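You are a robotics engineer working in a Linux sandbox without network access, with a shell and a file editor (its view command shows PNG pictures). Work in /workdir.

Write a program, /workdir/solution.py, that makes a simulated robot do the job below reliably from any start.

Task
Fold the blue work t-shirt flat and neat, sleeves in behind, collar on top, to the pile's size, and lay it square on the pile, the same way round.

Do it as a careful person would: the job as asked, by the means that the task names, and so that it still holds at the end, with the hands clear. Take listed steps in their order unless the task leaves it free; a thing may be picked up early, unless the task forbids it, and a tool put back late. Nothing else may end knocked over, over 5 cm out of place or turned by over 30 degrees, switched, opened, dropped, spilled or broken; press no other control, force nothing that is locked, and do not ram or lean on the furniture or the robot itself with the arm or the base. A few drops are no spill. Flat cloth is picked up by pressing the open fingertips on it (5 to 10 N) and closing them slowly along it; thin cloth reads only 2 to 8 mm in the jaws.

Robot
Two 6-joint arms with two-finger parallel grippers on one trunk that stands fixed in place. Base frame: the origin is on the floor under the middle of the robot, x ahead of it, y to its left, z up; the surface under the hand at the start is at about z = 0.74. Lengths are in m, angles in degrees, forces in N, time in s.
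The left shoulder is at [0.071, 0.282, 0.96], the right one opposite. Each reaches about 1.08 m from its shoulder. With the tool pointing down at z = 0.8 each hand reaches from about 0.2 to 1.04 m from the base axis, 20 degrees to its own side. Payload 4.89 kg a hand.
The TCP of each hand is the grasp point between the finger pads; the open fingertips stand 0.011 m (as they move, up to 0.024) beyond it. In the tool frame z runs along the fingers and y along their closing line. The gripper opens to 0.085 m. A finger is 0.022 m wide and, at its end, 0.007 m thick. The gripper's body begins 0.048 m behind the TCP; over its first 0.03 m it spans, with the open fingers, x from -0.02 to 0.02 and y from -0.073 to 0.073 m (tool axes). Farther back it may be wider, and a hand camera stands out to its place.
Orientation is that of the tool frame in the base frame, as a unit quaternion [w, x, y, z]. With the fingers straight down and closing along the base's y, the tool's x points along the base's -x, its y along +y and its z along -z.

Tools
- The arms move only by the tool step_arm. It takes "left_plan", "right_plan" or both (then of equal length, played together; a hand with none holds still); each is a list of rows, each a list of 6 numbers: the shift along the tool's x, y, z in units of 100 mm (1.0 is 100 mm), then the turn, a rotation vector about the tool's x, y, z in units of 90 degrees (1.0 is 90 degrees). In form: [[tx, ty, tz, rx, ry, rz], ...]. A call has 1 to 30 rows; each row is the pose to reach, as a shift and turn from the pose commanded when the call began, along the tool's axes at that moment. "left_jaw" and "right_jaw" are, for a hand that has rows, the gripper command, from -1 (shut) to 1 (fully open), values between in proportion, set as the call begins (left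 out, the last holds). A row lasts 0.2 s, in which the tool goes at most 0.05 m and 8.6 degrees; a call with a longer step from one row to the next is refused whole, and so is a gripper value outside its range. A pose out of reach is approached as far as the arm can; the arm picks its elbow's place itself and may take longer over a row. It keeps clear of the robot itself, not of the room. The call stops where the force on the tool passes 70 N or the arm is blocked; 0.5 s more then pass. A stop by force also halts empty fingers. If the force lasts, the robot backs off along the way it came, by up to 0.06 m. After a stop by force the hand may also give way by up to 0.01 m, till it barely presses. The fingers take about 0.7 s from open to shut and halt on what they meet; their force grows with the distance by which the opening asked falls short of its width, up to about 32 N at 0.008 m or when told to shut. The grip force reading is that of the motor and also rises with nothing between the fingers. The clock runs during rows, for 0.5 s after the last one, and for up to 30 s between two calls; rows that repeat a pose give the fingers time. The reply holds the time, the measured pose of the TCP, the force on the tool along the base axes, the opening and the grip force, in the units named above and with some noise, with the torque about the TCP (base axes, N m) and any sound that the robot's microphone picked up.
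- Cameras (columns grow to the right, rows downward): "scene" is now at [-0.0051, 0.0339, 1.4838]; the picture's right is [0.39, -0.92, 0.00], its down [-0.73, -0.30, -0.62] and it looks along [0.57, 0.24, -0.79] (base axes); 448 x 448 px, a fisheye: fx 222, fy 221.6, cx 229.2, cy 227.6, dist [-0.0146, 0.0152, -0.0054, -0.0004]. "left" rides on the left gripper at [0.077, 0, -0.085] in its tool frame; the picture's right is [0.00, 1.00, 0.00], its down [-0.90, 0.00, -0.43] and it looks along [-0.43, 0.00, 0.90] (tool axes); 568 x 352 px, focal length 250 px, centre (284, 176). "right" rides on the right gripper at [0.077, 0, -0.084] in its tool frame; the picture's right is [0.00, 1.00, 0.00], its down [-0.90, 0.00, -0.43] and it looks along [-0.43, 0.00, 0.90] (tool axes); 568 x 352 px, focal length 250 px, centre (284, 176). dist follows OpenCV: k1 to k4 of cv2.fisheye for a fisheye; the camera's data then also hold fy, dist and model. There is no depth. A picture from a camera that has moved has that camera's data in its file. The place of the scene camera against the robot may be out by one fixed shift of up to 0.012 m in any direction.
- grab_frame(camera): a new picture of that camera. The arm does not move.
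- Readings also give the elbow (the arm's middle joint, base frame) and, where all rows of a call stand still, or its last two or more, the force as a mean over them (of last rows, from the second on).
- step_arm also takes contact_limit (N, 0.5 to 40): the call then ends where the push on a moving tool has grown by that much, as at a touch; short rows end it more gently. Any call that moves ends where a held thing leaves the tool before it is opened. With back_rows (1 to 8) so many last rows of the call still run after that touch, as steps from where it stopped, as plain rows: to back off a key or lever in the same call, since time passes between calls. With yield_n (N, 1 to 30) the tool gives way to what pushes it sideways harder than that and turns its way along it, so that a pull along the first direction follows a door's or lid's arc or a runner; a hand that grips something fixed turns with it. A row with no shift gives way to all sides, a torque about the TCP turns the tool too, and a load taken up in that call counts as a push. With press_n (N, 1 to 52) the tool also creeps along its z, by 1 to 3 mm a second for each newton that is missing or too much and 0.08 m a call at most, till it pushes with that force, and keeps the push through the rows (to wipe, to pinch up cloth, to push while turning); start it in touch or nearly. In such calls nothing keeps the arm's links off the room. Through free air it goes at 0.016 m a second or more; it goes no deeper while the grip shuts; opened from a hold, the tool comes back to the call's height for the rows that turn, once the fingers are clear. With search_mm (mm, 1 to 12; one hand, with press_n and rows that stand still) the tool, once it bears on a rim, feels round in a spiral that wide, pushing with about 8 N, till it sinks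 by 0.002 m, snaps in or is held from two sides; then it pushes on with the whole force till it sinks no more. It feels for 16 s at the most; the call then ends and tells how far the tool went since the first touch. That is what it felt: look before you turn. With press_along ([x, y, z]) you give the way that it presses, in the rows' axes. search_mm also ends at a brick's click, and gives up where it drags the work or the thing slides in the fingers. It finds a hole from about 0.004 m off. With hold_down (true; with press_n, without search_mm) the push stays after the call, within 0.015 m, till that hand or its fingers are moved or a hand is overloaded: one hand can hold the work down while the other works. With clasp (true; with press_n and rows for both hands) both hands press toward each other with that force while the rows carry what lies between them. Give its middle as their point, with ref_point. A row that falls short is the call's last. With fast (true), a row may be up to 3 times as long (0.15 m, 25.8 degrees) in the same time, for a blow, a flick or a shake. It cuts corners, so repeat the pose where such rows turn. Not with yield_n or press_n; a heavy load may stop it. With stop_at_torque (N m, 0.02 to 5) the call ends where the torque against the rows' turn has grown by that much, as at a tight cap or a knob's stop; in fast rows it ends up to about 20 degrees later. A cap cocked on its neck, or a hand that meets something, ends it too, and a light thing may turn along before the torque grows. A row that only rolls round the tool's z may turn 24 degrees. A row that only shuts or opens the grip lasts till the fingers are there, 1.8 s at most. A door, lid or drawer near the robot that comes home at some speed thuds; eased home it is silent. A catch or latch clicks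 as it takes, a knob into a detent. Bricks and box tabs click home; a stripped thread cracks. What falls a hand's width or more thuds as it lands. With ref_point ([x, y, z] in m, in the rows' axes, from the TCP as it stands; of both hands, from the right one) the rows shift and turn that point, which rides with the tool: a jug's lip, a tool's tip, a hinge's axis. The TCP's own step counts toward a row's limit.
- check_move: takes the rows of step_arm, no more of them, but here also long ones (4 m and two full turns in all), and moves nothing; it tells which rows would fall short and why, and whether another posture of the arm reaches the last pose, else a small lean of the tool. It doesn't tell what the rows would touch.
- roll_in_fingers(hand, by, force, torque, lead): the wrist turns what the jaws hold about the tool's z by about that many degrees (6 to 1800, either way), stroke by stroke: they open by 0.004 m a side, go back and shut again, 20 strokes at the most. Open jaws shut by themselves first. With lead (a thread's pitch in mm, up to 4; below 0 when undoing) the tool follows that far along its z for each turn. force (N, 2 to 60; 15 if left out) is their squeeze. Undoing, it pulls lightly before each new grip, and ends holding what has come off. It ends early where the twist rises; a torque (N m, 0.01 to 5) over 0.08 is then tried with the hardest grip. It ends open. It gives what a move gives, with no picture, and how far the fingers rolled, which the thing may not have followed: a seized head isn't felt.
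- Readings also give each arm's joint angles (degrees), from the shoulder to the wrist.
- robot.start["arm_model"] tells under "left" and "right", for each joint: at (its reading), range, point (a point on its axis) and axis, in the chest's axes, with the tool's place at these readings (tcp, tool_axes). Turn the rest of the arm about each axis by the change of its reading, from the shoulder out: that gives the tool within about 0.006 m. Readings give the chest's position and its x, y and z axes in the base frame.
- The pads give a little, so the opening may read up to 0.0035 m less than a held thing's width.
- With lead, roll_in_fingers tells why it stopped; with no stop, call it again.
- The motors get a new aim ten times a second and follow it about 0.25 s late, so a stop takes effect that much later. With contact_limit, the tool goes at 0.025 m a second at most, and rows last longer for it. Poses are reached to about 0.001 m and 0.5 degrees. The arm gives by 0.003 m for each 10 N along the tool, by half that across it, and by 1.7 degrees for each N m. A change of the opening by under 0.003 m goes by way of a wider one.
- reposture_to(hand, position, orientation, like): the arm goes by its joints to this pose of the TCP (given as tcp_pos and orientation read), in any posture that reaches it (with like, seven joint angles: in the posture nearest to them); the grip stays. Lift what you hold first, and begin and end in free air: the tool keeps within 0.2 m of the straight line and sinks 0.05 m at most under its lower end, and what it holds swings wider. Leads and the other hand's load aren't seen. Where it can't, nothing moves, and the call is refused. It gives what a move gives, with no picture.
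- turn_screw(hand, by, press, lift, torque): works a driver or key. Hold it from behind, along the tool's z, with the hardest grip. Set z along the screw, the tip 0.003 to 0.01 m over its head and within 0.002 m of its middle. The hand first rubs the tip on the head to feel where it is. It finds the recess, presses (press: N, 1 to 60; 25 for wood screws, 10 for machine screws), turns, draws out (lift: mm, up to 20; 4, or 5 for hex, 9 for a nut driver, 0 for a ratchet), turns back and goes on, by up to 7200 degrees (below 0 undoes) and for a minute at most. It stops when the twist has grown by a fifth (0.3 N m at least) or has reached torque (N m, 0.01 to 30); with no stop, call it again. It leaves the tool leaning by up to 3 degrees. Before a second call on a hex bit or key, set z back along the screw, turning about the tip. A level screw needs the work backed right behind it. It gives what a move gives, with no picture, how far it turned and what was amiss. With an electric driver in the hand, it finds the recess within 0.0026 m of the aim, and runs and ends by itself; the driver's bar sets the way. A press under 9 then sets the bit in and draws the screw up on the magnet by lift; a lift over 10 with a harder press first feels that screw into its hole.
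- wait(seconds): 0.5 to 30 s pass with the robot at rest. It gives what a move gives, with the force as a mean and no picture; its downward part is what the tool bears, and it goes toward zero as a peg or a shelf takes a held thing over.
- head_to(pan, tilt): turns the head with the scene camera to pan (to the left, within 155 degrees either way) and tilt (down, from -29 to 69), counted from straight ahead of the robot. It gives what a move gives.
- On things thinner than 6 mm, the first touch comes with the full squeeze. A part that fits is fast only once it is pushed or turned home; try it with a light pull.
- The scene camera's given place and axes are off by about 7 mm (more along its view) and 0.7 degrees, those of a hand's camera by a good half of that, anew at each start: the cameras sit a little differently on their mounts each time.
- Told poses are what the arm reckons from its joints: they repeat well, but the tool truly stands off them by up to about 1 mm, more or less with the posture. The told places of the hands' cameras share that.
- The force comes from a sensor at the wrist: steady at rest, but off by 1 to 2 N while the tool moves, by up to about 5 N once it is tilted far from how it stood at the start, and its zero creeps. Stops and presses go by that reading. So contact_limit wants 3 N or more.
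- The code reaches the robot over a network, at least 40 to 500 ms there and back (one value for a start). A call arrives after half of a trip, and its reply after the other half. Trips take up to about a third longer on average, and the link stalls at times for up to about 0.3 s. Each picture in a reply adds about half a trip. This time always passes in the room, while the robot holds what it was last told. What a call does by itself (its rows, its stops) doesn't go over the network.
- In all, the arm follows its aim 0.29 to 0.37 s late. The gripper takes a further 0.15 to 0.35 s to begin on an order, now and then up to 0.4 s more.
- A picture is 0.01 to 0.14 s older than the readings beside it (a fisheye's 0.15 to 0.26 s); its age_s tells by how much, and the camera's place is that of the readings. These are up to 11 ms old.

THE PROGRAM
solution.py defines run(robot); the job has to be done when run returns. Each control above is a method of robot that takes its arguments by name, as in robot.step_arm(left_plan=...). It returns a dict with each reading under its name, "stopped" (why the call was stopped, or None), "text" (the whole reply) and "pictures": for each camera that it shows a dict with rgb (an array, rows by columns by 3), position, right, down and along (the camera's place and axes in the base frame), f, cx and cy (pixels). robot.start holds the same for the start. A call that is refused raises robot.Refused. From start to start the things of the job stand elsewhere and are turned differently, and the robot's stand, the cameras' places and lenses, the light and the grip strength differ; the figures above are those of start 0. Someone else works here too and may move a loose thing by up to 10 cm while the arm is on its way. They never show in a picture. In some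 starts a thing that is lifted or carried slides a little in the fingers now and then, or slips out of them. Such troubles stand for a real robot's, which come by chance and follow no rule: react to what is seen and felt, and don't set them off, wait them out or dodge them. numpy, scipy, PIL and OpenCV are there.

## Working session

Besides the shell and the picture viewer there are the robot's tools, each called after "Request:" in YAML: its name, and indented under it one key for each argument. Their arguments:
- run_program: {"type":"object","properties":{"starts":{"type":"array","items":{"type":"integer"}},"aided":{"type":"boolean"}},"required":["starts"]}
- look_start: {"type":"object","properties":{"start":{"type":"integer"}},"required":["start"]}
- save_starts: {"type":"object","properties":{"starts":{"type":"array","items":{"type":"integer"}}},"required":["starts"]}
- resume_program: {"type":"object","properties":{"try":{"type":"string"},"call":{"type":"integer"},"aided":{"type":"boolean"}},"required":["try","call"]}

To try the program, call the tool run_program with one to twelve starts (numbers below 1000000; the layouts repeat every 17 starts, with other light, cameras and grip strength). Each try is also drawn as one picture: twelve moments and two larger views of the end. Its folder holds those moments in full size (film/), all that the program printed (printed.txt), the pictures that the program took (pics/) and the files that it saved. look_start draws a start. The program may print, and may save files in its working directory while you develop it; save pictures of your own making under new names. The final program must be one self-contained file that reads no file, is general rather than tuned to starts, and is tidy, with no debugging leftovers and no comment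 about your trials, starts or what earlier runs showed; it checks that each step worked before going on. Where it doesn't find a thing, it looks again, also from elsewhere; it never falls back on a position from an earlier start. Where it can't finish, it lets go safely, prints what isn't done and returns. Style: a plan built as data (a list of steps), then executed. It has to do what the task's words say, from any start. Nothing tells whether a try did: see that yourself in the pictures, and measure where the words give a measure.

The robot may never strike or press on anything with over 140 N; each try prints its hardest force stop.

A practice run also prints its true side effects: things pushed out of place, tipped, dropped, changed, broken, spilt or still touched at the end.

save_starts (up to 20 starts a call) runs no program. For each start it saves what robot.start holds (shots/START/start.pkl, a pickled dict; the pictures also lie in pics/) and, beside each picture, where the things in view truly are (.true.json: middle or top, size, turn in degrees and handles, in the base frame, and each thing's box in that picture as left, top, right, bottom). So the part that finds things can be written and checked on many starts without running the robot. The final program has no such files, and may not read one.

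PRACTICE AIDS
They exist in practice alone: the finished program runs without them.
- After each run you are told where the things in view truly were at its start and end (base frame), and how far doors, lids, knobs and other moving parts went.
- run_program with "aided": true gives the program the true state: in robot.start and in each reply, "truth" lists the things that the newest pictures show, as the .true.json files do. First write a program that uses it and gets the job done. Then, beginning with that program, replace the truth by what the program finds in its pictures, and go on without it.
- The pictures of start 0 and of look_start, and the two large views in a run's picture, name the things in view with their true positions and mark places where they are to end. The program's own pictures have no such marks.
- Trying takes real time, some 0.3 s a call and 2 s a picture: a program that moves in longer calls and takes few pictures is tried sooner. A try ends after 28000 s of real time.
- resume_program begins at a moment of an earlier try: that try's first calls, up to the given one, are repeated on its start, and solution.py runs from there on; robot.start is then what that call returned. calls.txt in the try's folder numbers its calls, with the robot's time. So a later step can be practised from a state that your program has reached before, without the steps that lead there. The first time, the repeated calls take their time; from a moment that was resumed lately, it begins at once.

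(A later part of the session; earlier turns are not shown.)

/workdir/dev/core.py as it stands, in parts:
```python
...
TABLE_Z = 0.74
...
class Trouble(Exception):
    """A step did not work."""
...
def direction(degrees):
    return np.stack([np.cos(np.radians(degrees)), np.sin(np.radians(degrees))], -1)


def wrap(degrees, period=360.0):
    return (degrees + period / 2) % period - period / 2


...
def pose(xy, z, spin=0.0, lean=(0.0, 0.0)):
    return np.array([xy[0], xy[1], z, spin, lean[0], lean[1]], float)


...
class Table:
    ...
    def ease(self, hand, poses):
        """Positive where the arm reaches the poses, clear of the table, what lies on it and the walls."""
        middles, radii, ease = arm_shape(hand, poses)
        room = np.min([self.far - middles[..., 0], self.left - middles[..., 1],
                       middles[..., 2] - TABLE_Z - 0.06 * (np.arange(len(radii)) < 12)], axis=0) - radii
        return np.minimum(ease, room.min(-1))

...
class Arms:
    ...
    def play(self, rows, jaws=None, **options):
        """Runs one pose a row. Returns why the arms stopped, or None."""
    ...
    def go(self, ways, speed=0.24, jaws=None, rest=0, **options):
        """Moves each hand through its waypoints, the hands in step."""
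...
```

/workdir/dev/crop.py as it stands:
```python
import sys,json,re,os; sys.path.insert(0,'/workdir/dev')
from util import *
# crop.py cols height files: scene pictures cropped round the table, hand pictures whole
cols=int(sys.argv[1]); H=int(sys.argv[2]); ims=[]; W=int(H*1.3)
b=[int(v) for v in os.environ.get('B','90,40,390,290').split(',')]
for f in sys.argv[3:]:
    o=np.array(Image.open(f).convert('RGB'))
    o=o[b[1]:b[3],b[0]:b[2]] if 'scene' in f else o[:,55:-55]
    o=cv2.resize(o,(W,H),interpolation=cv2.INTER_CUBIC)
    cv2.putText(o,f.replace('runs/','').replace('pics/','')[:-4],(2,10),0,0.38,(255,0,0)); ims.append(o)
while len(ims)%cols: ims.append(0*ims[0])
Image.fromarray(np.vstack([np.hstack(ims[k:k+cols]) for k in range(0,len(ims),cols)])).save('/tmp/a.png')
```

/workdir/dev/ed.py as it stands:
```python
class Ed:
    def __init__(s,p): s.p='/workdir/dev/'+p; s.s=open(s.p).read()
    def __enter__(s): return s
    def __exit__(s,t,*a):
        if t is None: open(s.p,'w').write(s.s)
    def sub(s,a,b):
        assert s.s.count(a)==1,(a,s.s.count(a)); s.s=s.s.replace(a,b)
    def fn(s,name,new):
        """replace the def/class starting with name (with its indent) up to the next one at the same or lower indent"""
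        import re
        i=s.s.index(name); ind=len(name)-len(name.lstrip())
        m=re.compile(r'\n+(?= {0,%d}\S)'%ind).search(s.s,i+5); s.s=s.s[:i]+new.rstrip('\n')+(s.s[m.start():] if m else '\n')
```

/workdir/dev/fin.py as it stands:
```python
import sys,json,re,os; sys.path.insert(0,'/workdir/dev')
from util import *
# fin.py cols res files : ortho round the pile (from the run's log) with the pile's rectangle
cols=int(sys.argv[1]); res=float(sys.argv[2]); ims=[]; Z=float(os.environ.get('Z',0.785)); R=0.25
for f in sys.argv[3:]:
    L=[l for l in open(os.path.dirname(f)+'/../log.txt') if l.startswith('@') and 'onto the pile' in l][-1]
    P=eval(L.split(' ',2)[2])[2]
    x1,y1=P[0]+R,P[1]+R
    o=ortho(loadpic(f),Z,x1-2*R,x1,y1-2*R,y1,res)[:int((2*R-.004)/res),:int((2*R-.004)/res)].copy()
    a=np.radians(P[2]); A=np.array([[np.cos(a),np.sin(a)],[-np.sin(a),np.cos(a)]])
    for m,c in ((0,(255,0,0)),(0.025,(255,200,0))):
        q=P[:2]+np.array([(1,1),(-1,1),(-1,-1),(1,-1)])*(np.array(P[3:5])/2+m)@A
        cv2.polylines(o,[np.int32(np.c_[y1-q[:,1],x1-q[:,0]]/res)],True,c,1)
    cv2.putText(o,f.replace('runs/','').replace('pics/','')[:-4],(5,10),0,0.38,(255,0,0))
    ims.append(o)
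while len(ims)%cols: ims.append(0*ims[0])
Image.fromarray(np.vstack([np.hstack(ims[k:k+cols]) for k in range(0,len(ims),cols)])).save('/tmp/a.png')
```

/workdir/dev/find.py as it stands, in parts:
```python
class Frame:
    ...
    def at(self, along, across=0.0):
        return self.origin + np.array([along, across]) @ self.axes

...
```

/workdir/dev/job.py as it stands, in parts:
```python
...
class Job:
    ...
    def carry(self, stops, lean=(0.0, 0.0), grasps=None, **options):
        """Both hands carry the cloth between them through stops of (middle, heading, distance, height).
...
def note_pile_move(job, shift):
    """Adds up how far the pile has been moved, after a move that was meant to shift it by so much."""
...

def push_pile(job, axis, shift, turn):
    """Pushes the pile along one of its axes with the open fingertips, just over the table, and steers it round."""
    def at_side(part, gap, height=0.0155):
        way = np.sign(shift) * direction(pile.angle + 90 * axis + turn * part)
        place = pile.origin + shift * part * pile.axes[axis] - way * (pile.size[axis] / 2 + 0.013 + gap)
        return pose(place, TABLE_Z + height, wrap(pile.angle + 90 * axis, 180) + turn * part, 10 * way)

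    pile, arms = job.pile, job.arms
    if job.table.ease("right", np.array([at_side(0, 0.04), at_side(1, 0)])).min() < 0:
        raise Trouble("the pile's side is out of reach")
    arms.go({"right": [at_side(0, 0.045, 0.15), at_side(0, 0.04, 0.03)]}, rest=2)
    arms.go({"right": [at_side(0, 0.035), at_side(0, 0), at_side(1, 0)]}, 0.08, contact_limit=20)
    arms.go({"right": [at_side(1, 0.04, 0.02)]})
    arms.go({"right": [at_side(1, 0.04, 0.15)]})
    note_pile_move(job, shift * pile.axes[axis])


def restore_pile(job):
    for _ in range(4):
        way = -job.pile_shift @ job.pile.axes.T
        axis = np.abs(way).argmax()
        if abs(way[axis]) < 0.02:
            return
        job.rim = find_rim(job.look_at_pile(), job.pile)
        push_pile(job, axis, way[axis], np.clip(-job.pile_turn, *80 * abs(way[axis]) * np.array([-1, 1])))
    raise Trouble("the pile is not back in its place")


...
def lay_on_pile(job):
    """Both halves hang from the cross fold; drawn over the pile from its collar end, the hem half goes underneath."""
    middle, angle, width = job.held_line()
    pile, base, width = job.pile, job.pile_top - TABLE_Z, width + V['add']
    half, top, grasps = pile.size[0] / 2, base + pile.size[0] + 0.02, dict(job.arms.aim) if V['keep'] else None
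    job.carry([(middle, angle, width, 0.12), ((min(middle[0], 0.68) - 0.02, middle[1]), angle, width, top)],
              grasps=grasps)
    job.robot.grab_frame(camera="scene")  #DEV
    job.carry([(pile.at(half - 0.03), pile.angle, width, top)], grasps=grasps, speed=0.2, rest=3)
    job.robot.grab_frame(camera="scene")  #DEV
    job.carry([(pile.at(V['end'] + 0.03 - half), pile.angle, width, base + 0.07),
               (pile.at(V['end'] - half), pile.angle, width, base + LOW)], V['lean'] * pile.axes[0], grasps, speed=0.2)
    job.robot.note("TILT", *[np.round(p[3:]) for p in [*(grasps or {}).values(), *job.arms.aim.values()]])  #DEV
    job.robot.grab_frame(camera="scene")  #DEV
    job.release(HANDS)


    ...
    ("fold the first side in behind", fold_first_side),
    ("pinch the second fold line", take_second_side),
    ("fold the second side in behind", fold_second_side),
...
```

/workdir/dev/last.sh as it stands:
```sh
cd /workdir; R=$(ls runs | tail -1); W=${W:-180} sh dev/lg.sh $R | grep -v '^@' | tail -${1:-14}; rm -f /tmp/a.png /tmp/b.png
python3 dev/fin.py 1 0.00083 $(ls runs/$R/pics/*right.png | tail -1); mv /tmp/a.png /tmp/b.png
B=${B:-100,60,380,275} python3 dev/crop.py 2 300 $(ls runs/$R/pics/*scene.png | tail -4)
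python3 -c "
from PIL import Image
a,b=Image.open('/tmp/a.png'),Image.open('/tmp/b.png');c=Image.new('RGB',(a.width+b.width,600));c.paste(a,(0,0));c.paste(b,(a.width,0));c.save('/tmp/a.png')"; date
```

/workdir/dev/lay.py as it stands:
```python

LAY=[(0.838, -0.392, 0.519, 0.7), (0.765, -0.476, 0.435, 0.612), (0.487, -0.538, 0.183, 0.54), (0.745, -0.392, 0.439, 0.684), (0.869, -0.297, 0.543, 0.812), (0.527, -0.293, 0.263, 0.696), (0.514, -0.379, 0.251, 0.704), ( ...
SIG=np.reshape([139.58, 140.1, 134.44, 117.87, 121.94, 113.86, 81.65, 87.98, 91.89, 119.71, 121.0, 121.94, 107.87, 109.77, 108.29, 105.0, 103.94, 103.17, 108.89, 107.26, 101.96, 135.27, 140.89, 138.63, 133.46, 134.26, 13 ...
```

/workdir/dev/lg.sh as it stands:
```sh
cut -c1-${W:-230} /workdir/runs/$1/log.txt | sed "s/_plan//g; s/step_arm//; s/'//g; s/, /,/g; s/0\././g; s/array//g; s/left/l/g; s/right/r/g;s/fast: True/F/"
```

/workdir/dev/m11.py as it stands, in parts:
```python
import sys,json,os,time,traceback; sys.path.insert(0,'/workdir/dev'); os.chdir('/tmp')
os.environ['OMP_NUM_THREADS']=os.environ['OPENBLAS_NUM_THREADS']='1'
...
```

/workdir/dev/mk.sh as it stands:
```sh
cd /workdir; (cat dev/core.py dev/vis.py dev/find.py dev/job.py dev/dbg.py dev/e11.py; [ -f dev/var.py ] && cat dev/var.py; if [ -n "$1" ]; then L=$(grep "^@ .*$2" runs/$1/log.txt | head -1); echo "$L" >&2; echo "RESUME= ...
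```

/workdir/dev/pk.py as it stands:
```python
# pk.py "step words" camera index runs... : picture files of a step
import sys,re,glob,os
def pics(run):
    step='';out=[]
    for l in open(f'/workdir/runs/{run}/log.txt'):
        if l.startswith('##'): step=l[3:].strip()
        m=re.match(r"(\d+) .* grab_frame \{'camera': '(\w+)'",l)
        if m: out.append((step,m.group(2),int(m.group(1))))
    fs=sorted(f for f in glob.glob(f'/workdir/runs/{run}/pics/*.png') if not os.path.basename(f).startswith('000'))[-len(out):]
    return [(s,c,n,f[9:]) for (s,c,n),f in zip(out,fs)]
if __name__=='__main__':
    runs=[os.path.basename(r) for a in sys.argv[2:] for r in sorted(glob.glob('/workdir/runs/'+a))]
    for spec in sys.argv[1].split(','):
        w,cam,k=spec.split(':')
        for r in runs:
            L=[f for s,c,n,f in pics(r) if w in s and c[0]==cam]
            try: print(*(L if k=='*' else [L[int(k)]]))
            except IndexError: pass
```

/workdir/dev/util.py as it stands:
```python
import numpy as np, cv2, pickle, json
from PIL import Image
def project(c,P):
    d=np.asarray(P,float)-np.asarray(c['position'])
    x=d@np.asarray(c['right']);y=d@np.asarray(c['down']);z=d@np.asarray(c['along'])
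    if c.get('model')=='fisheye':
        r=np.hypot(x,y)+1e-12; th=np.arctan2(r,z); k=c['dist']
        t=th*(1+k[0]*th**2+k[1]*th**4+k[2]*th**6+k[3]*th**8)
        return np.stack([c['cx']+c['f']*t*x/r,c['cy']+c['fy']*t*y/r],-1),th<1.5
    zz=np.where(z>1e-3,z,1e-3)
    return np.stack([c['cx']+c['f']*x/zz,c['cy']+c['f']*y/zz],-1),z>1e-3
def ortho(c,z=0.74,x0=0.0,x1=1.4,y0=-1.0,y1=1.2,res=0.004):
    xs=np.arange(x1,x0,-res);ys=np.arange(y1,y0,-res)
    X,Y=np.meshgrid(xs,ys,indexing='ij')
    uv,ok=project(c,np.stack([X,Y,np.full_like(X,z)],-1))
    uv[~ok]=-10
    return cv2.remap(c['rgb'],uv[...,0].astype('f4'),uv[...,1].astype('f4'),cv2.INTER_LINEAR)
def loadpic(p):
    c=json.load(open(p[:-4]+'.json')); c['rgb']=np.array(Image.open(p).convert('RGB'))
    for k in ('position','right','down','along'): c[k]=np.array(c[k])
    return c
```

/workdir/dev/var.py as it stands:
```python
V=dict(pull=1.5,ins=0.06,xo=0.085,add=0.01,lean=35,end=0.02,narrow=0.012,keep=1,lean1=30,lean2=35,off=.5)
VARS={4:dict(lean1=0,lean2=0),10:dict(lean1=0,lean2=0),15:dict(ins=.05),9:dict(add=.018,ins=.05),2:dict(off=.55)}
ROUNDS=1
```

```bash
cd /workdir; sed -i 's/off=.46)/off=.5)/' dev/var.py; sh dev/mk.sh; python3 dev/m11.py 2 14 5 15 2>&1 | tr '\n' ' ' | sed 's/layout/\nL/g; s/  */ /g' | cut -c1-330; sed -i 's/off=.5)$/off=.46)/; s/off=.55/off=.5/' dev/var.py; cat dev/var.py; sh dev/mk.sh
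```

```text
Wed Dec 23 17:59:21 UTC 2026

L 2 slide [0.07 0.09] 0 lean1 [-30. 0.] [-30. 0.] TILT [-0. 10. -0.] [ -0. -20. 0.] [-85. 1. -10.] [-85. -2. 20.] push 1 -0.08 push 0 -0.08 calls 145 229 cpu 4.6 
L 14 slide [0.05 0.15] 5 lean1 [-30. 10.] [-30. 0.] TILT [-0. 10. -0.] [ -0. -20. 0.] [-102. 7. -11.] [-102. 13. 18.] push 1 -0.159 push 0 -0.024 calls 145 230 cpu 4.9 
L 5 lean1 [-30. 0.] [-30. 0.] TILT [ 0. 20. 0.] [ -0. -10. 0.] [-78. 13. -18.] [-78. 6. 12.] calls 125 190 cpu 4.0 
L 15 slide [0.04 0.01] 0 lean1 [-30. 0.] [-30. 0.] TILT [ 0. 20. 0.] [ -0. -10. 0.] [-71. 15. -16.] [-71. 5. 12.] push 0 -0.04 calls 138 216 cpu 4.3 
V=dict(pull=1.5,ins=0.06,xo=0.085,add=0.01,lean=35,end=0.02,narrow=0.012,keep=1,lean1=30,lean2=35,off=.46)
VARS={4:dict(lean1=0,lean2=0),10:dict(lean1=0,lean2=0),15:dict(ins=.05),9:dict(add=.018,ins=.05),2:dict(off=.5)}
ROUNDS=1
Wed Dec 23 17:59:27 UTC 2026
```

Request:
run_program:
  starts: [51,53,55,56,60,61,62,66]
  aided: true

```text
start 51: the program ran to its end; ended at 350 s after 185 calls; force stops 0; side effects: none; picture: runs/026_start51/film.png
truly, at the start (base frame, m): blue work t-shirt middle [0.715, 0.051, 0.781], its own corners (two of the hem, then the upper outer ends) [[0.584, 0.108, 0.742], [0.717, 0.069, 0.741], [0.622, -0.017, 0.743], [0.654, 0.136, 0.741]], the middle of its top edge [0.853, 0.029, 0.749], 13% lying open; folded work t-shirt middle [0.838, -0.392, 0.769], turned -73.0 degrees; folded work t-shirt middle [0.842, -0.399, 0.749], turned -76.0 degrees
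truly, at the end (base frame, m): blue work t-shirt middle [0.835, -0.41, 0.793], its own corners (two of the hem, then the upper outer ends) [[0.937, -0.295, 0.782], [0.948, -0.418, 0.783], [0.923, -0.377, 0.781], [0.903, -0.374, 0.805]], the middle of its top edge [1.005, -0.337, 0.781], 29% lying open
{}
The shirt lies folded on the pile.

start 53: the program ran to its end; ended at 346 s after 182 calls; force stops 0; side effects: none; picture: runs/026_start53/film.png
truly, at the start (base frame, m): blue work t-shirt middle [0.408, -0.195, 0.781], its own corners (two of the hem, then the upper outer ends) [[0.283, -0.127, 0.742], [0.411, -0.177, 0.741], [0.309, -0.254, 0.743], [0.354, -0.105, 0.741]], the middle of its top edge [0.544, -0.229, 0.749], 13% lying open; folded work t-shirt middle [0.487, -0.538, 0.769], turned -84.0 degrees; folded work t-shirt middle [0.492, -0.54, 0.749], turned -87.0 degrees
truly, at the end (base frame, m): blue work t-shirt middle [0.431, -0.563, 0.793], its own corners (two of the hem, then the upper outer ends) [[0.56, -0.468, 0.79], [0.556, -0.621, 0.784], [0.537, -0.56, 0.78], [0.5, -0.522, 0.798]], the middle of its top edge [0.614, -0.534, 0.781], 30% lying open
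{'off': 0.5}
The shirt lies folded on the pile.

start 55: the program ran to its end; ended at 303 s after 178 calls; force stops 0; side effects: tee pile is still touched; picture: runs/026_start55/film.png
truly, at the start (base frame, m): blue work t-shirt middle [0.799, 0.089, 0.781], its own corners (two of the hem, then the upper outer ends) [[0.657, 0.08, 0.742], [0.792, 0.106, 0.741], [0.747, -0.014, 0.743], [0.706, 0.137, 0.741]], the middle of its top edge [0.932, 0.132, 0.749], 13% lying open
truly, at the end (base frame, m): blue work t-shirt middle [0.815, -0.3, 0.794], its own corners (two of the hem, then the upper outer ends) [[0.934, -0.188, 0.786], [0.919, -0.297, 0.781], [0.916, -0.271, 0.784], [0.863, -0.255, 0.793]], the middle of its top edge [0.974, -0.252, 0.781], 29% lying open; folded work t-shirt middle [0.837, -0.278, 0.749], turned -75.0 degrees; folded work t-shirt middle [0.833, -0.271, 0.769], turned -72.0 degrees
{'lean1': 0, 'lean2': 0}
Could not push the pile back to its place: stopped in row 9 (right hand): the force on the tool changed by as much as was asked; the commanded pose now lies on the row's line, as far along as the tool got
Not done: push the pile back to its place

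start 56: the program ran to its end; ended at 305 s after 159 calls; force stops 0; side effects: none; picture: runs/026_start56/film.png
truly, at the start (base frame, m): blue work t-shirt middle [0.415, -0.04, 0.781], its own corners (two of the hem, then the upper outer ends) [[0.275, -0.014, 0.742], [0.413, -0.022, 0.741], [0.34, -0.127, 0.743], [0.336, 0.029, 0.741]], the middle of its top edge [0.555, -0.03, 0.749], 13% lying open; folded work t-shirt middle [0.527, -0.293, 0.769], turned -77.0 degrees; folded work t-shirt middle [0.531, -0.294, 0.749], turned -80.0 degrees
truly, at the end (base frame, m): blue work t-shirt middle [0.502, -0.298, 0.795], its own corners (two of the hem, then the upper outer ends) [[0.603, -0.182, 0.783], [0.637, -0.307, 0.783], [0.588, -0.257, 0.786], [0.585, -0.255, 0.804]], the middle of its top edge [0.674, -0.257, 0.781], 28% lying open; folded work t-shirt middle [0.527, -0.293, 0.769], turned -77.0 degrees; folded work t-shirt middle [0.531, -0.294, 0.749], turned -80.0 degrees
{}
The shirt lies folded on the pile.

start 60: the program ran to its end; ended at 343 s after 173 calls; force stops 0; side effects: none; picture: runs/026_start60/film.png
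truly, at the start (base frame, m): blue work t-shirt middle [0.748, 0.112, 0.781], its own corners (two of the hem, then the upper outer ends) [[0.624, 0.183, 0.742], [0.752, 0.13, 0.741], [0.648, 0.055, 0.743], [0.696, 0.204, 0.741]], the middle of its top edge [0.883, 0.075, 0.749], 13% lying open; folded work t-shirt middle [0.836, -0.277, 0.769], turned -74.0 degrees; folded work t-shirt middle [0.84, -0.282, 0.749], turned -77.0 degrees
truly, at the end (base frame, m): blue work t-shirt middle [0.804, -0.265, 0.795], its own corners (two of the hem, then the upper outer ends) [[0.888, -0.167, 0.788], [0.961, -0.318, 0.781], [0.892, -0.229, 0.785], [0.869, -0.176, 0.807]], the middle of its top edge [0.977, -0.205, 0.781], 30% lying open; folded work t-shirt middle [0.816, -0.259, 0.749], turned -76.0 degrees; folded work t-shirt middle [0.811, -0.252, 0.769], turned -73.0 degrees
{'add': 0.018, 'ins': 0.05}
Could not push the pile back to its place: stopped in row 5 (right hand): the force on the tool changed by as much as was asked; the commanded pose now lies on the row's line, as far along as the tool got
Not done: push the pile back to its place

start 61: the program ran to its end; ended at 268 s after 161 calls; force stops 0; side effects: none; picture: runs/026_start61/film.png
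truly, at the start (base frame, m): blue work t-shirt middle [0.501, 0.043, 0.781], its own corners (two of the hem, then the upper outer ends) [[0.368, 0.093, 0.742], [0.503, 0.061, 0.741], [0.412, -0.029, 0.743], [0.436, 0.125, 0.741]], the middle of its top edge [0.64, 0.028, 0.749], 13% lying open; folded work t-shirt middle [0.491, -0.289, 0.769], turned -92.0 degrees; folded work t-shirt middle [0.496, -0.3, 0.749], turned -95.0 degrees
truly, at the end (base frame, m): blue work t-shirt middle [0.454, -0.294, 0.795], its own corners (two of the hem, then the upper outer ends) [[0.57, -0.207, 0.794], [0.563, -0.335, 0.791], [0.55, -0.304, 0.781], [0.553, -0.235, 0.795]], the middle of its top edge [0.637, -0.299, 0.781], 28% lying open; folded work t-shirt middle [0.491, -0.289, 0.769], turned -92.0 degrees; folded work t-shirt middle [0.496, -0.3, 0.749], turned -95.0 degrees
{'lean1': 0, 'lean2': 0}
The shirt lies folded on the pile.

start 62: the program ran to its end; ended at 284 s after 169 calls; force stops 0; side effects: none; picture: runs/026_start62/film.png
truly, at the start (base frame, m): blue work t-shirt middle [0.564, 0.065, 0.781], its own corners (two of the hem, then the upper outer ends) [[0.436, 0.127, 0.742], [0.567, 0.083, 0.741], [0.469, 0.001, 0.743], [0.506, 0.153, 0.741]], the middle of its top edge [0.701, 0.038, 0.749], 13% lying open; folded work t-shirt middle [0.608, -0.291, 0.769], turned -89.0 degrees; folded work t-shirt middle [0.614, -0.299, 0.749], turned -92.0 degrees
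truly, at the end (base frame, m): blue work t-shirt middle [0.585, -0.299, 0.796], its own corners (two of the hem, then the upper outer ends) [[0.684, -0.228, 0.782], [0.67, -0.367, 0.784], [0.697, -0.328, 0.78], [0.689, -0.22, 0.795]], the middle of its top edge [0.756, -0.306, 0.783], 29% lying open; folded work t-shirt middle [0.608, -0.291, 0.769], turned -89.0 degrees; folded work t-shirt middle [0.614, -0.299, 0.749], turned -92.0 degrees
{}
Could not spread the shirt by its diagonal: the shirt has moved
The shirt lies folded on the pile.

start 66: the program ran to its end; ended at 273 s after 158 calls; force stops 0; side effects: none; picture: runs/026_start66/film.png
truly, at the start (base frame, m): blue work t-shirt middle [0.478, -0.057, 0.781], its own corners (two of the hem, then the upper outer ends) [[0.338, -0.034, 0.742], [0.476, -0.039, 0.741], [0.405, -0.145, 0.743], [0.398, 0.011, 0.741]], the middle of its top edge [0.617, -0.044, 0.749], 13% lying open; folded work t-shirt middle [0.512, -0.346, 0.769], turned -70.0 degrees; folded work t-shirt middle [0.516, -0.355, 0.749], turned -73.0 degrees
truly, at the end (base frame, m): blue work t-shirt middle [0.489, -0.361, 0.792], its own corners (two of the hem, then the upper outer ends) [[0.576, -0.178, 0.796], [0.638, -0.366, 0.79], [0.578, -0.309, 0.789], [0.561, -0.358, 0.795]], the middle of its top edge [0.657, -0.282, 0.781], 29% lying open; folded work t-shirt middle [0.512, -0.346, 0.769], turned -70.0 degrees; folded work t-shirt middle [0.516, -0.355, 0.749], turned -73.0 degrees
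{'ins': 0.05}
The shirt lies folded on the pile.
```

```bash
cd /workdir; cat > dev/sum.sh <<'E'
cd /workdir; for r in runs/$1_*; do echo ${r#*start} $(grep -E "press_n.*jaw" $r/log.txt | sed 's/.*}//; s/F\[[^]]*\]//g; s/\[[^]]*\]//g; s/0\.00//g; s/: *w//g' | tr '\n' '|') $(grep -E "^(STRIP|FINAL|TOP)" $r/log.txt | sed -E 's/0(\.[0-9]{3})[0-9]*/\1/g'); done
E
sh dev/sum.sh 026; rm -f /tmp/a.png; Z=0.795 python3 dev/fin.py 4 0.00105 $(python3 dev/pk.py "check the folded:r:0" "026_*")
```

```text
51 l49 | r43 | l35 | l41 r41 | l41 | r35 | l41 | r43 | l67 r81 | TOP .781 STRIP .255 .265 FINAL .016 156 [0.03 .011]
53 l38 | r28 | l38 | l35 r35 | l46 | r35 | l35 | r46 | l73 r77 | TOP .781 STRIP .262 .272 FINAL .026 160 [-.012 .021]
55 l41 | r33 | l41 | l37 r41 | l41 | r37 | l44 | r44 | l67 r67 | TOP .780 STRIP .260 .279 FINAL .022 193 [ .011 -.018]
56 l49 | r41 | l35 | l41 r43 | l32 | r35 | l32 | r43 | l75 r61 | TOP .780 STRIP .255 .265 FINAL .015 157 [.004 .016]
60 l36 | r4 | l4 | l32 r47 | l36 | r36 | l4 | r43 | l65 r65 | TOP .780 STRIP .257 .267 FINAL .031 137 [.018 .004]
61 l45 | r4 | l45 | l4 r35 | l35 | r35 | l35 | r35 | l75 r65 | TOP .780 STRIP .257 .265 FINAL .014 134 [.002 .009]
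62 l51 | r41 | l41 | l35 r41 | l41 | r35 | l35 | r43 | l92 r97 | TOP .780 STRIP .262 .274 FINAL .022 139 [.015 .004]
66 l4 | r44 | l44 | l56 r4 | l32 | r64 | l4 | r4 | l72 r68 | TOP .780 STRIP .257 .267 FINAL .025 94 [.001 .032]
```

View /tmp/a.png

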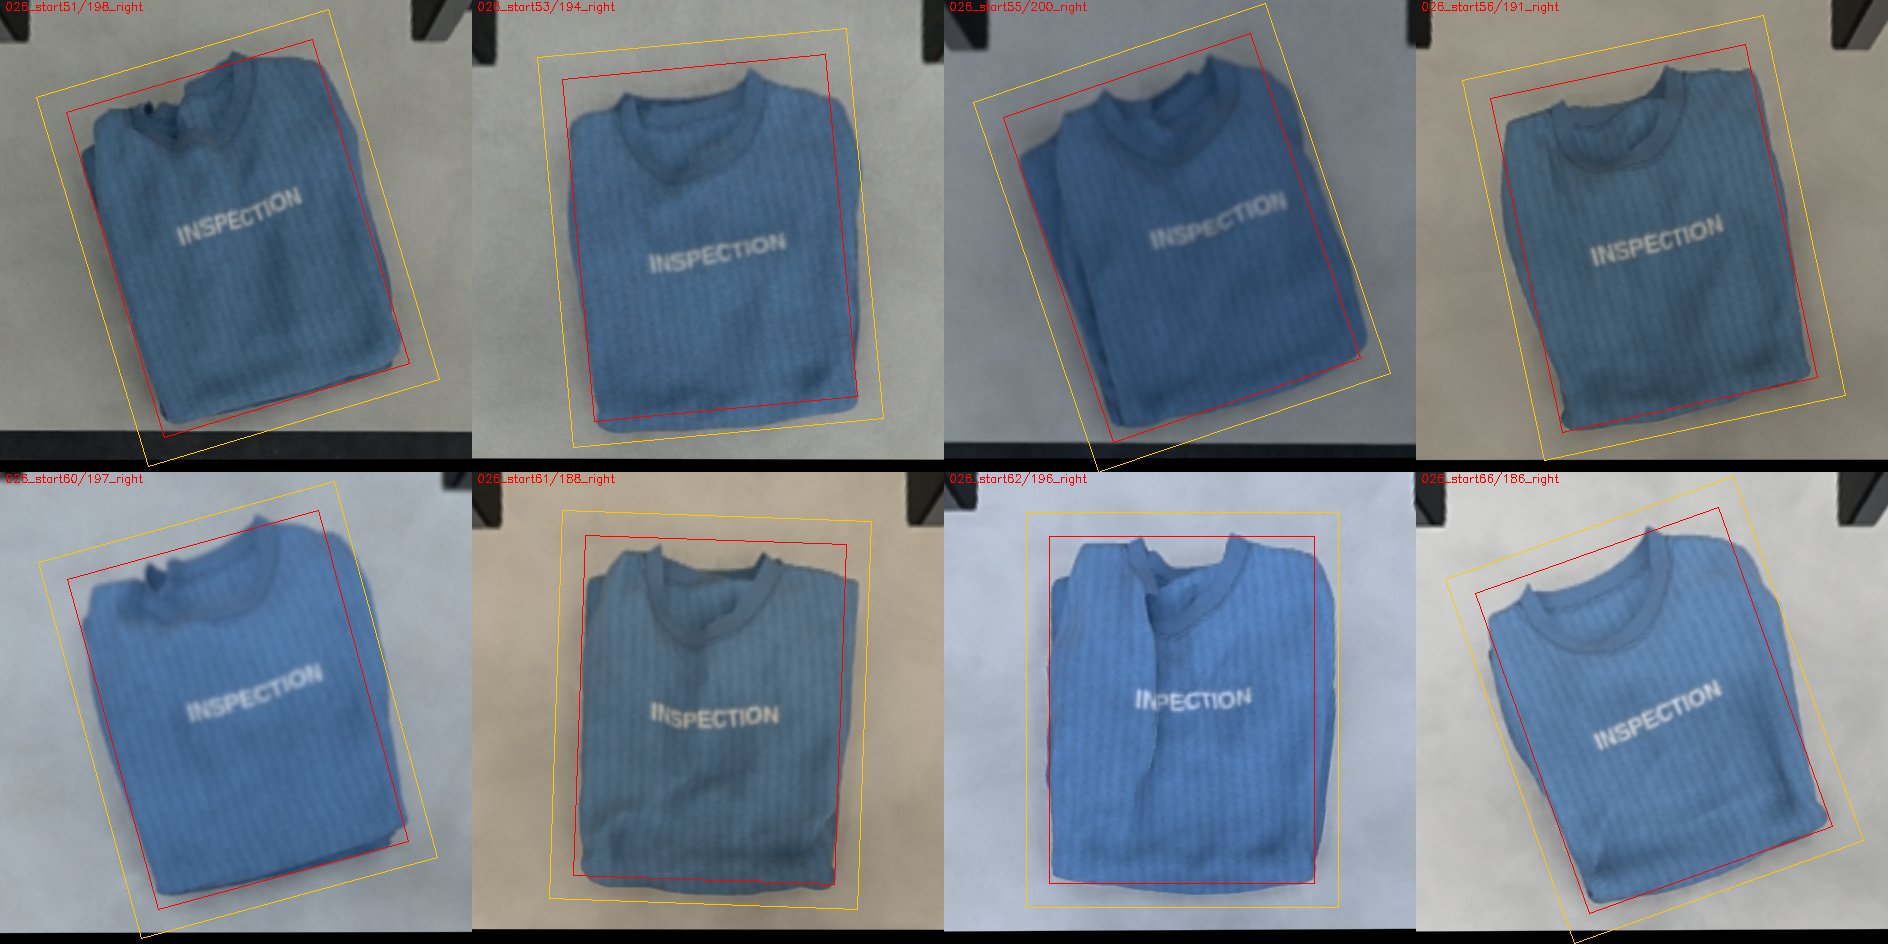

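```bash
cd /workdir; cat > dev/strip.py <<'E'
import sys,json,re,os; sys.path.insert(0,'/workdir/dev')
from util import *
# strip.py cols res files : ortho views round the strip
cols=int(sys.argv[1]); res=float(sys.argv[2]); ims=[]
for f in sys.argv[3:]:
    L=[l for l in open(os.path.dirname(f)+'/../log.txt') if l.startswith('@') and 'second fold line' in l][-1]
    _,T,P,_=eval(L.split(' ',2)[2]); x1=max(T[0]+.285,.74)+.06
    a=np.radians(P[2]); y0=max(P[1]+abs(np.sin(a))*P[3]/2+np.cos(a)*P[4]/2+.05,-.25)-.05
    o=ortho(loadpic(f),0.748,x1-.48,x1,y0,y0+.78,res)[:int(.475/res),:int(.775/res)].copy()
    for x in np.arange(0.06,.5,0.1):
        for y in np.arange(0,.8,0.1): cv2.circle(o,(int(y/res),int(x/res)),1,(255,0,0),-1)
    cv2.putText(o,f.replace('runs/','').replace('pics/','')[:-4],(5,10),0,0.38,(255,0,0)); ims.append(o)
while len(ims)%cols: ims.append(0*ims[0])
Image.fromarray(np.vstack([np.hstack(ims[k:k+cols]) for k in range(0,len(ims),cols)])).save('/tmp/a.png')
E
rm -f /tmp/a.png; python3 dev/strip.py 4 0.0017 $(python3 dev/pk.py "pinch the second:l:0,pinch the cross:l:0" "026_*")
```

```text
(no output)
```

View /tmp/a.png

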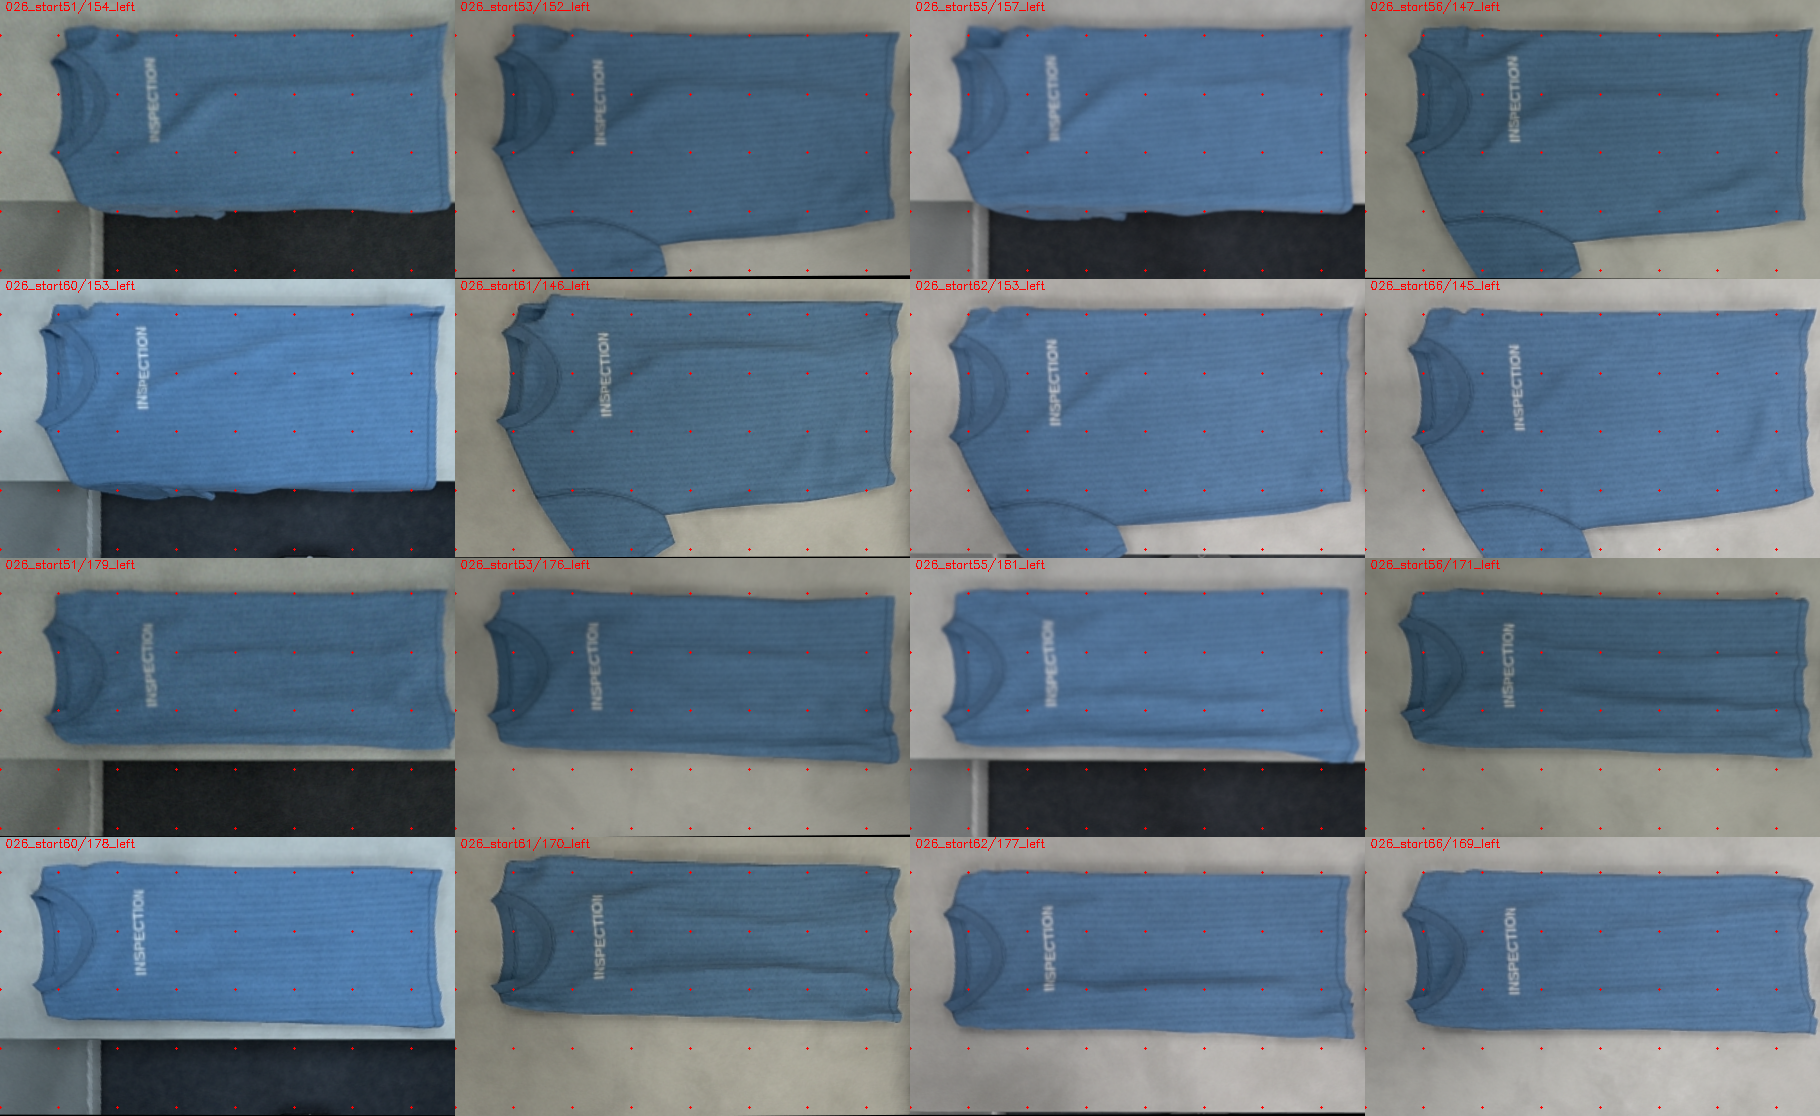

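```bash
cd /workdir; for r in 53 62; do W=210 sh dev/lg.sh 026_start$r | sed -n '/pinch the hem on/,/pinch the second/p' | grep -E "grab|press" ; done; for r in 55 60; do W=130 sh dev/lg.sh 026_start$r | grep -v '^@' | tail -4; done;  rm -f /tmp/a.png; B=130,40,400,248 python3 dev/crop.py 4 340 $(python3 dev/pk.py "onto the pile:s:0,onto the pile:s:1,onto the pile:s:2" 026_start51 026_start55 026_start62 026_start66)
```

```text
107 [1718r 204.1s] grab_frame {camera: r} taken ([[.312,-.185,.753],[.752,-.26,.742],[.583,.26,.742],[.274,.33,.741]],[.637,.413,.742],.81,.775,[[.765,-.264,.744],
109 [1769r 206.8s] grab_frame {camera: r} taken ([[.312,-.185,.753],[.752,-.26,.742],[.583,.26,.742],[.274,.33,.741]],[.637,.413,.742],.81,.775,[[.765,-.264,.744],
113 [1892r 215.2s]  {press_n: 5.4,r: 1,r_jaw: -1.0} r:[.646,-.227,.768] F[-.2,1.1,4.9] w.0035 
121 [2048r 23.1s] grab_frame {camera: scene} taken ([[.439,-.26,.742],[.62,-.241,.741],[.526,.306,.741],[.265,.244,.748]],[.606,.415,.742],.71,.77,[[.734,-.264,.766],
108 [1613r 191.0s] grab_frame {camera: r} taken ([[.317,-.054,.738],[.749,-.117,.742],[.581,.406,.749],[.297,.475,.668]],[.621,.555,.749],.79,.775,[[.753,-.118,.75
110 [1633r 193.1s] grab_frame {camera: r} taken ([[.317,-.054,.738],[.749,-.117,.742],[.581,.406,.749],[.297,.475,.668]],[.621,.555,.749],.79,.775,[[.753,-.118,.75
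115 [1739r 202.9s]  {press_n: 5.7,r: 1,r_jaw: -1.0} r:[.647,-.082,.766] F[-1.1,-.3,7.4] w.0035 
123 [1866r 216.1s] grab_frame {camera: scene} taken ([[.422,-.124,.748],[.646,-.101,.748],[.538,.443,.747],[.305,.386,.682]],[.6,.554,.742],.71,.769,[[.738,-.122,.768]
175 [2318r 292.4s] grab_frame {camera: r} taken ([[.856,-.21,.786],[.843,-.319,.78],[.839,-.293,.784],[0
176 [2320r 296.1s]  {r: 13} r:[.532,-.383,.77] F[.1,.1,.1] w.0851 
177 [2370r 302.4s]  {contact_limit: 20,r: 10} r:[.643,-.342,.759] F[-.6,1.1,1.3] w.0855 stopped in 
178 [2372r 302.4s] grab_frame {camera: scene} taken ([[.934,-.188,.786],[.919,-.297,.781],[.916,-.271,.784],
170 [2771r 334.9s] grab_frame {camera: r} taken ([[.863,-.181,.788],[.932,-.333,.781],[.865,-.242,.785],
171 [2773r 339.0s]  {r: 13} r:[.563,-.327,.77] F[.2,.3,.1] w.085 
172 [2788r 342.8s]  {contact_limit: 20,r: 6} r:[.615,-.311,.757] F[.8,.3,.2] w.085 stopped in row
173 [2790r 342.8s] grab_frame {camera: scene} taken ([[.888,-.167,.788],[.961,-.318,.781],[.892,-.229,.785],
```

View /tmp/a.png

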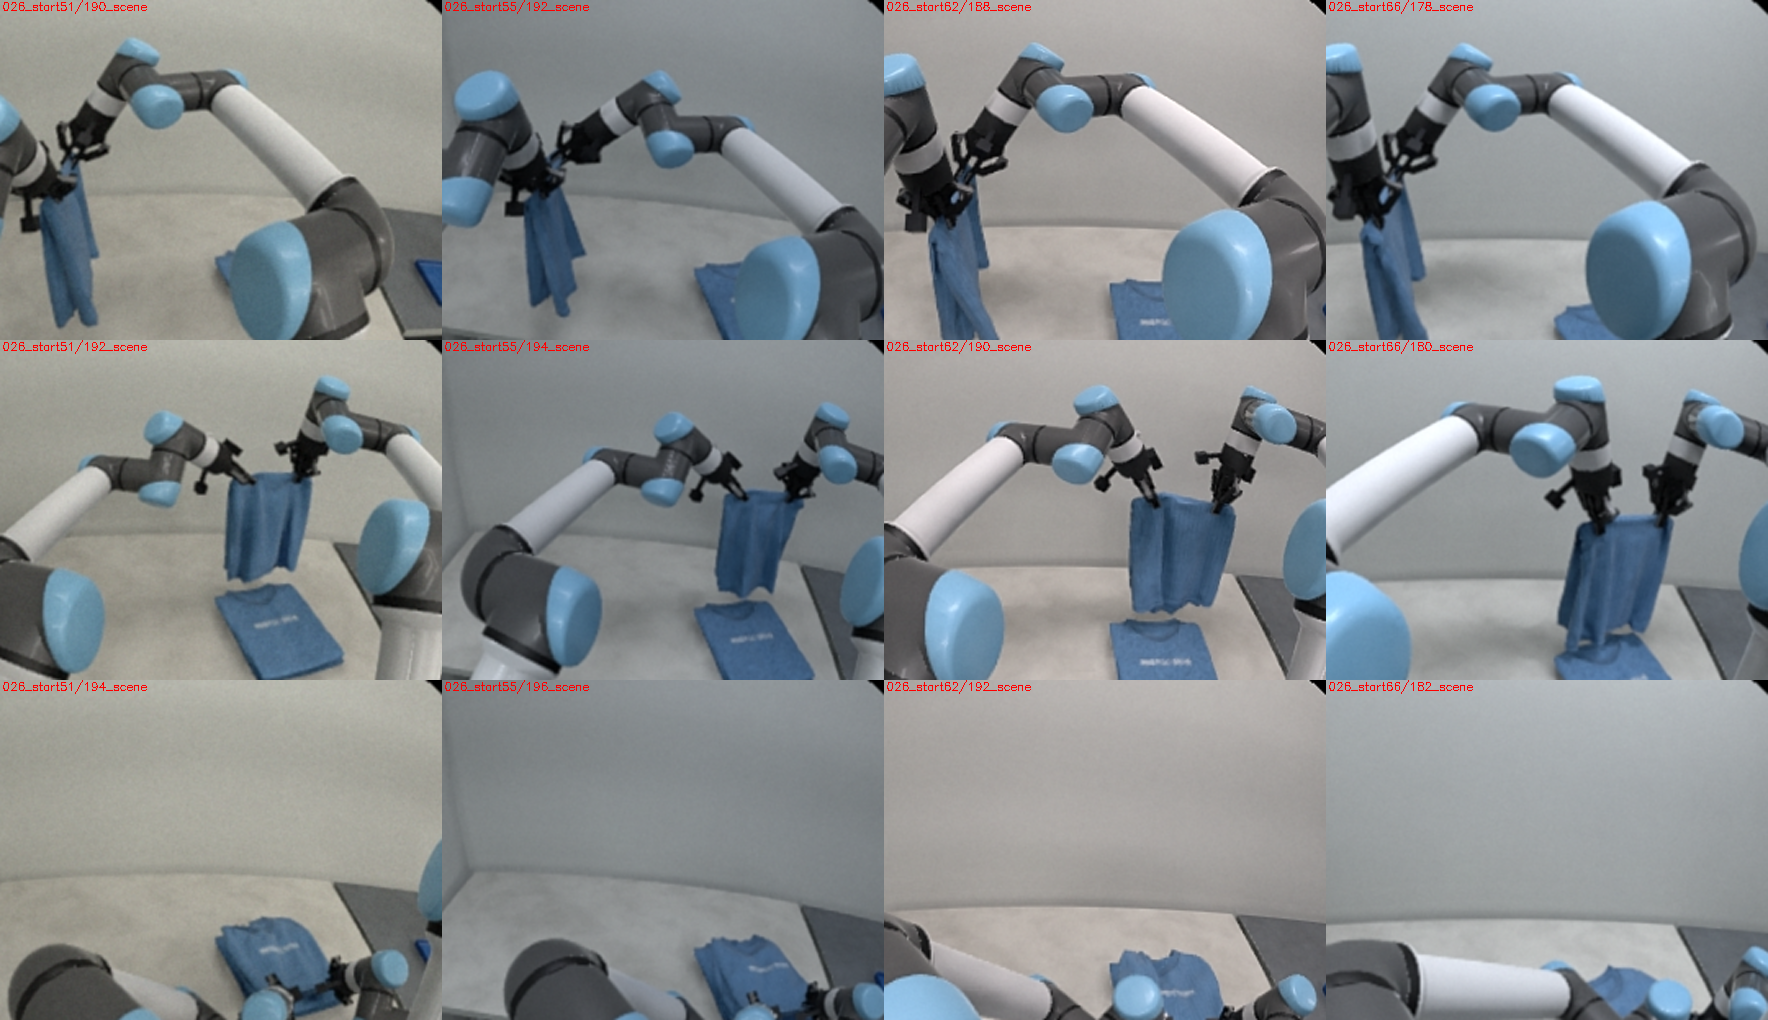

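```bash
cd /workdir/dev; cp job.py job_026.py; python3 - <<'E'
from ed import Ed
with Ed('job.py') as e:
    e.sub('''    job.carry([(pile.at(half - 0.03), pile.angle, width, top)], grasps=grasps, speed=0.2, rest=3)''',
    '''    job.carry([(pile.at(half + V['far']), pile.angle, width, top)], V['lean0'] * pile.axes[0], grasps, speed=0.2, rest=3)''')
    e.sub('''    job.carry([(pile.at(V['end'] + 0.03 - half), pile.angle, width, base + 0.07),''','''    job.carry([(pile.at(half - 0.09), pile.angle, width, top - V['dip']),
               (pile.at(V['end'] + 0.03 - half), pile.angle, width, base + 0.07),''')
    e.fn("def push_pile",'''def push_pile(job, axis, shift, turn):
    """Pushes the pile along one of its axes with the open fingertips, just over the table, and steers it round."""
    def at_side(part, gap, height=0.016):
        way = np.sign(shift) * direction(pile.angle + 90 * axis + turn * part)
        place = pile.origin + shift * part * pile.axes[axis] - way * (pile.size[axis] / 2 + 0.013 + gap)
        return pose(place, TABLE_Z + height, wrap(pile.angle + 90 * axis, 180) + turn * part, 5 * way)

    pile, arms = job.pile, job.arms
    if job.table.ease("right", np.array([at_side(0, 0.04), at_side(1, 0)])).min() < 0:
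        raise Trouble("the pile's side is out of reach")
    arms.go({"right": [at_side(0, 0.045, 0.15), at_side(0, 0.04, 0.03)]}, rest=2)
    way = [at_side(0, gap) for gap in (0.04, 0.02)] + [at_side(part, 0) for part in np.linspace(0, 1, 12)]
    arms.play({"right": way}, contact_limit=20)
    part = np.clip((arms.aim["right"] - at_side(0, 0))[:2] @ pile.axes[axis] / shift, 0, 1)
    arms.go({"right": [at_side(part, 0.04, 0.025)]})
    arms.go({"right": [at_side(part, 0.04, 0.15)]})
    note_pile_move(job, part * shift * pile.axes[axis])''')
    e.sub('''    for _ in range(4):
        way = -job''','''    for _ in range(8):
        way = -job''')
E
cat > var.py <<'E'
V=dict(pull=1.5,ins=0.06,xo=0.085,add=0.01,lean=35,end=0.02,narrow=0.012,keep=1,lean1=30,lean2=35,off=.46,far=.01,lean0=35,dip=.05)
VARS={}
ROUNDS=1
E
cd ..; sh dev/mk.sh 026_start62 "pinch the cross"
```

```text
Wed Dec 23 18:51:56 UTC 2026@ 146 ('pinch the cross fold', [0.33, 1.075, -0.7027, 0.6948], [0.607, -0.2963, -0.0016, 0.3641, 0.2776], [])
```

Request:
resume_program:
  try: "026_start62"
  call: 146
  aided: true

```text
start 62: the program ran to its end; ended at 286 s after 23 calls; force stops 0; side effects: none; picture: runs/027_start62/film.png
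truly, at the start (base frame, m): blue work t-shirt middle [0.564, 0.065, 0.781], its own corners (two of the hem, then the upper outer ends) [[0.436, 0.127, 0.742], [0.567, 0.083, 0.741], [0.469, 0.001, 0.743], [0.506, 0.153, 0.741]], the middle of its top edge [0.701, 0.038, 0.749], 13% lying open; folded work t-shirt middle [0.608, -0.291, 0.769], turned -89.0 degrees; folded work t-shirt middle [0.614, -0.299, 0.749], turned -92.0 degrees
truly, at the end (base frame, m): blue work t-shirt middle [0.581, -0.294, 0.799], its own corners (two of the hem, then the upper outer ends) [[0.644, -0.192, 0.782], [0.655, -0.346, 0.78], [0.672, -0.301, 0.78], [0.679, -0.198, 0.797]], the middle of its top edge [0.775, -0.285, 0.781], 30% lying open; folded work t-shirt middle [0.608, -0.291, 0.769], turned -89.0 degrees; folded work t-shirt middle [0.614, -0.299, 0.749], turned -92.0 degrees
[]
```

```bash
cd /workdir; B=130,40,400,248 sh dev/last.sh 16
```

```text
12 [76r 268.6s]  {r: 1,l: 1} l:[.528,.191,.793] F[.8,-1.0,-1.2] w.0081 r:[.678,.189,.79] F[-.4,-.3,-.6] w.01 
## fold the shirt onto the pile
13 [94r 271.0s]  {r: 8,l: 8} l:[.504,.19,1.162] F[1.2,-1.1,-1.4] w.0081 r:[.662,.189,1.162] F[-1.6,-.2,.0] w.0097 
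14 [96r 271.0s] grab_frame {camera: scene} taken ([[.497,.175,.846],[.644,.21,.873],[.571,.212,.895],[.504,.21,.901]],[.602,.235,.811],.08,1.17,
15 [130r 275.9s]  {r: 19,l: 19} l:[.799,-.217,1.16] F[.1,-2.0,-.9] w.0076 r:[.796,-.375,1.163] F[-1.8,.2,.7] w.0089 
16 [132r 275.9s] grab_frame {camera: scene} taken ([[.808,-.212,.847],[.813,-.341,.875],[.822,-.291,.894],[.837,-.208,.903]],[.839,-.302,.814],.0
17 [158r 279.5s]  {r: 13,l: 13} l:[.445,-.217,.82] F[1.3,-.6,2.5] w.0081 r:[.446,-.376,.818] F[1.2,-.8,4.9] w.0092 
TILT [-1. 2. -.] [ -1. -1.   .] [-89.  18. -2.] [-89.  17.  1.]
18 [160r 279.5s] grab_frame {camera: scene} taken ([[.644,-.192,.783],[.655,-.346,.78],[.671,-.301,.782],[.678,-.198,.799]],[.775,-.285,.781],.28
19 [176r 281.8s]  {l: 1,l_jaw: -.06,r: 1,r_jaw: -.06} l:[.444,-.217,.819] F[-.1,-1.1,.7] w.04 r:[.446,-.375,.818] F[-.6
20 [185r 283.1s]  {r: 3,l: 3} l:[.426,-.196,.902] F[-.2,-1.6,-.3] w.04 r:[.428,-.385,.903] F[-.7,-.2,1.1] w.04 
## check the folded shirt
21 [187r 285.4s]  {F,r: 7,r_jaw: 1.0,l: 7} l:[.448,.449,1.142] F[-.3,-.8,-.6] w.04 r:[.535,-.296,1.189] F[-.6,-.5,
22 [188r 285.4s] grab_frame {camera: r} taken ([[.644,-.192,.782],[.655,-.346,.78],[.672,-.301,.78],[.679,-.198,.797]],[.775,-.285,.781],.3,
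FINAL .022597193447636832 129 [.022 .021]
23 [189r 285.4s] grab_frame {camera: scene} taken ([[.644,-.192,.782],[.655,-.346,.78],[.672,-.301,.78],[.679,-.198,.797]],[.775,-.285,.781],.3,
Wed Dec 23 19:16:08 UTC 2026
```

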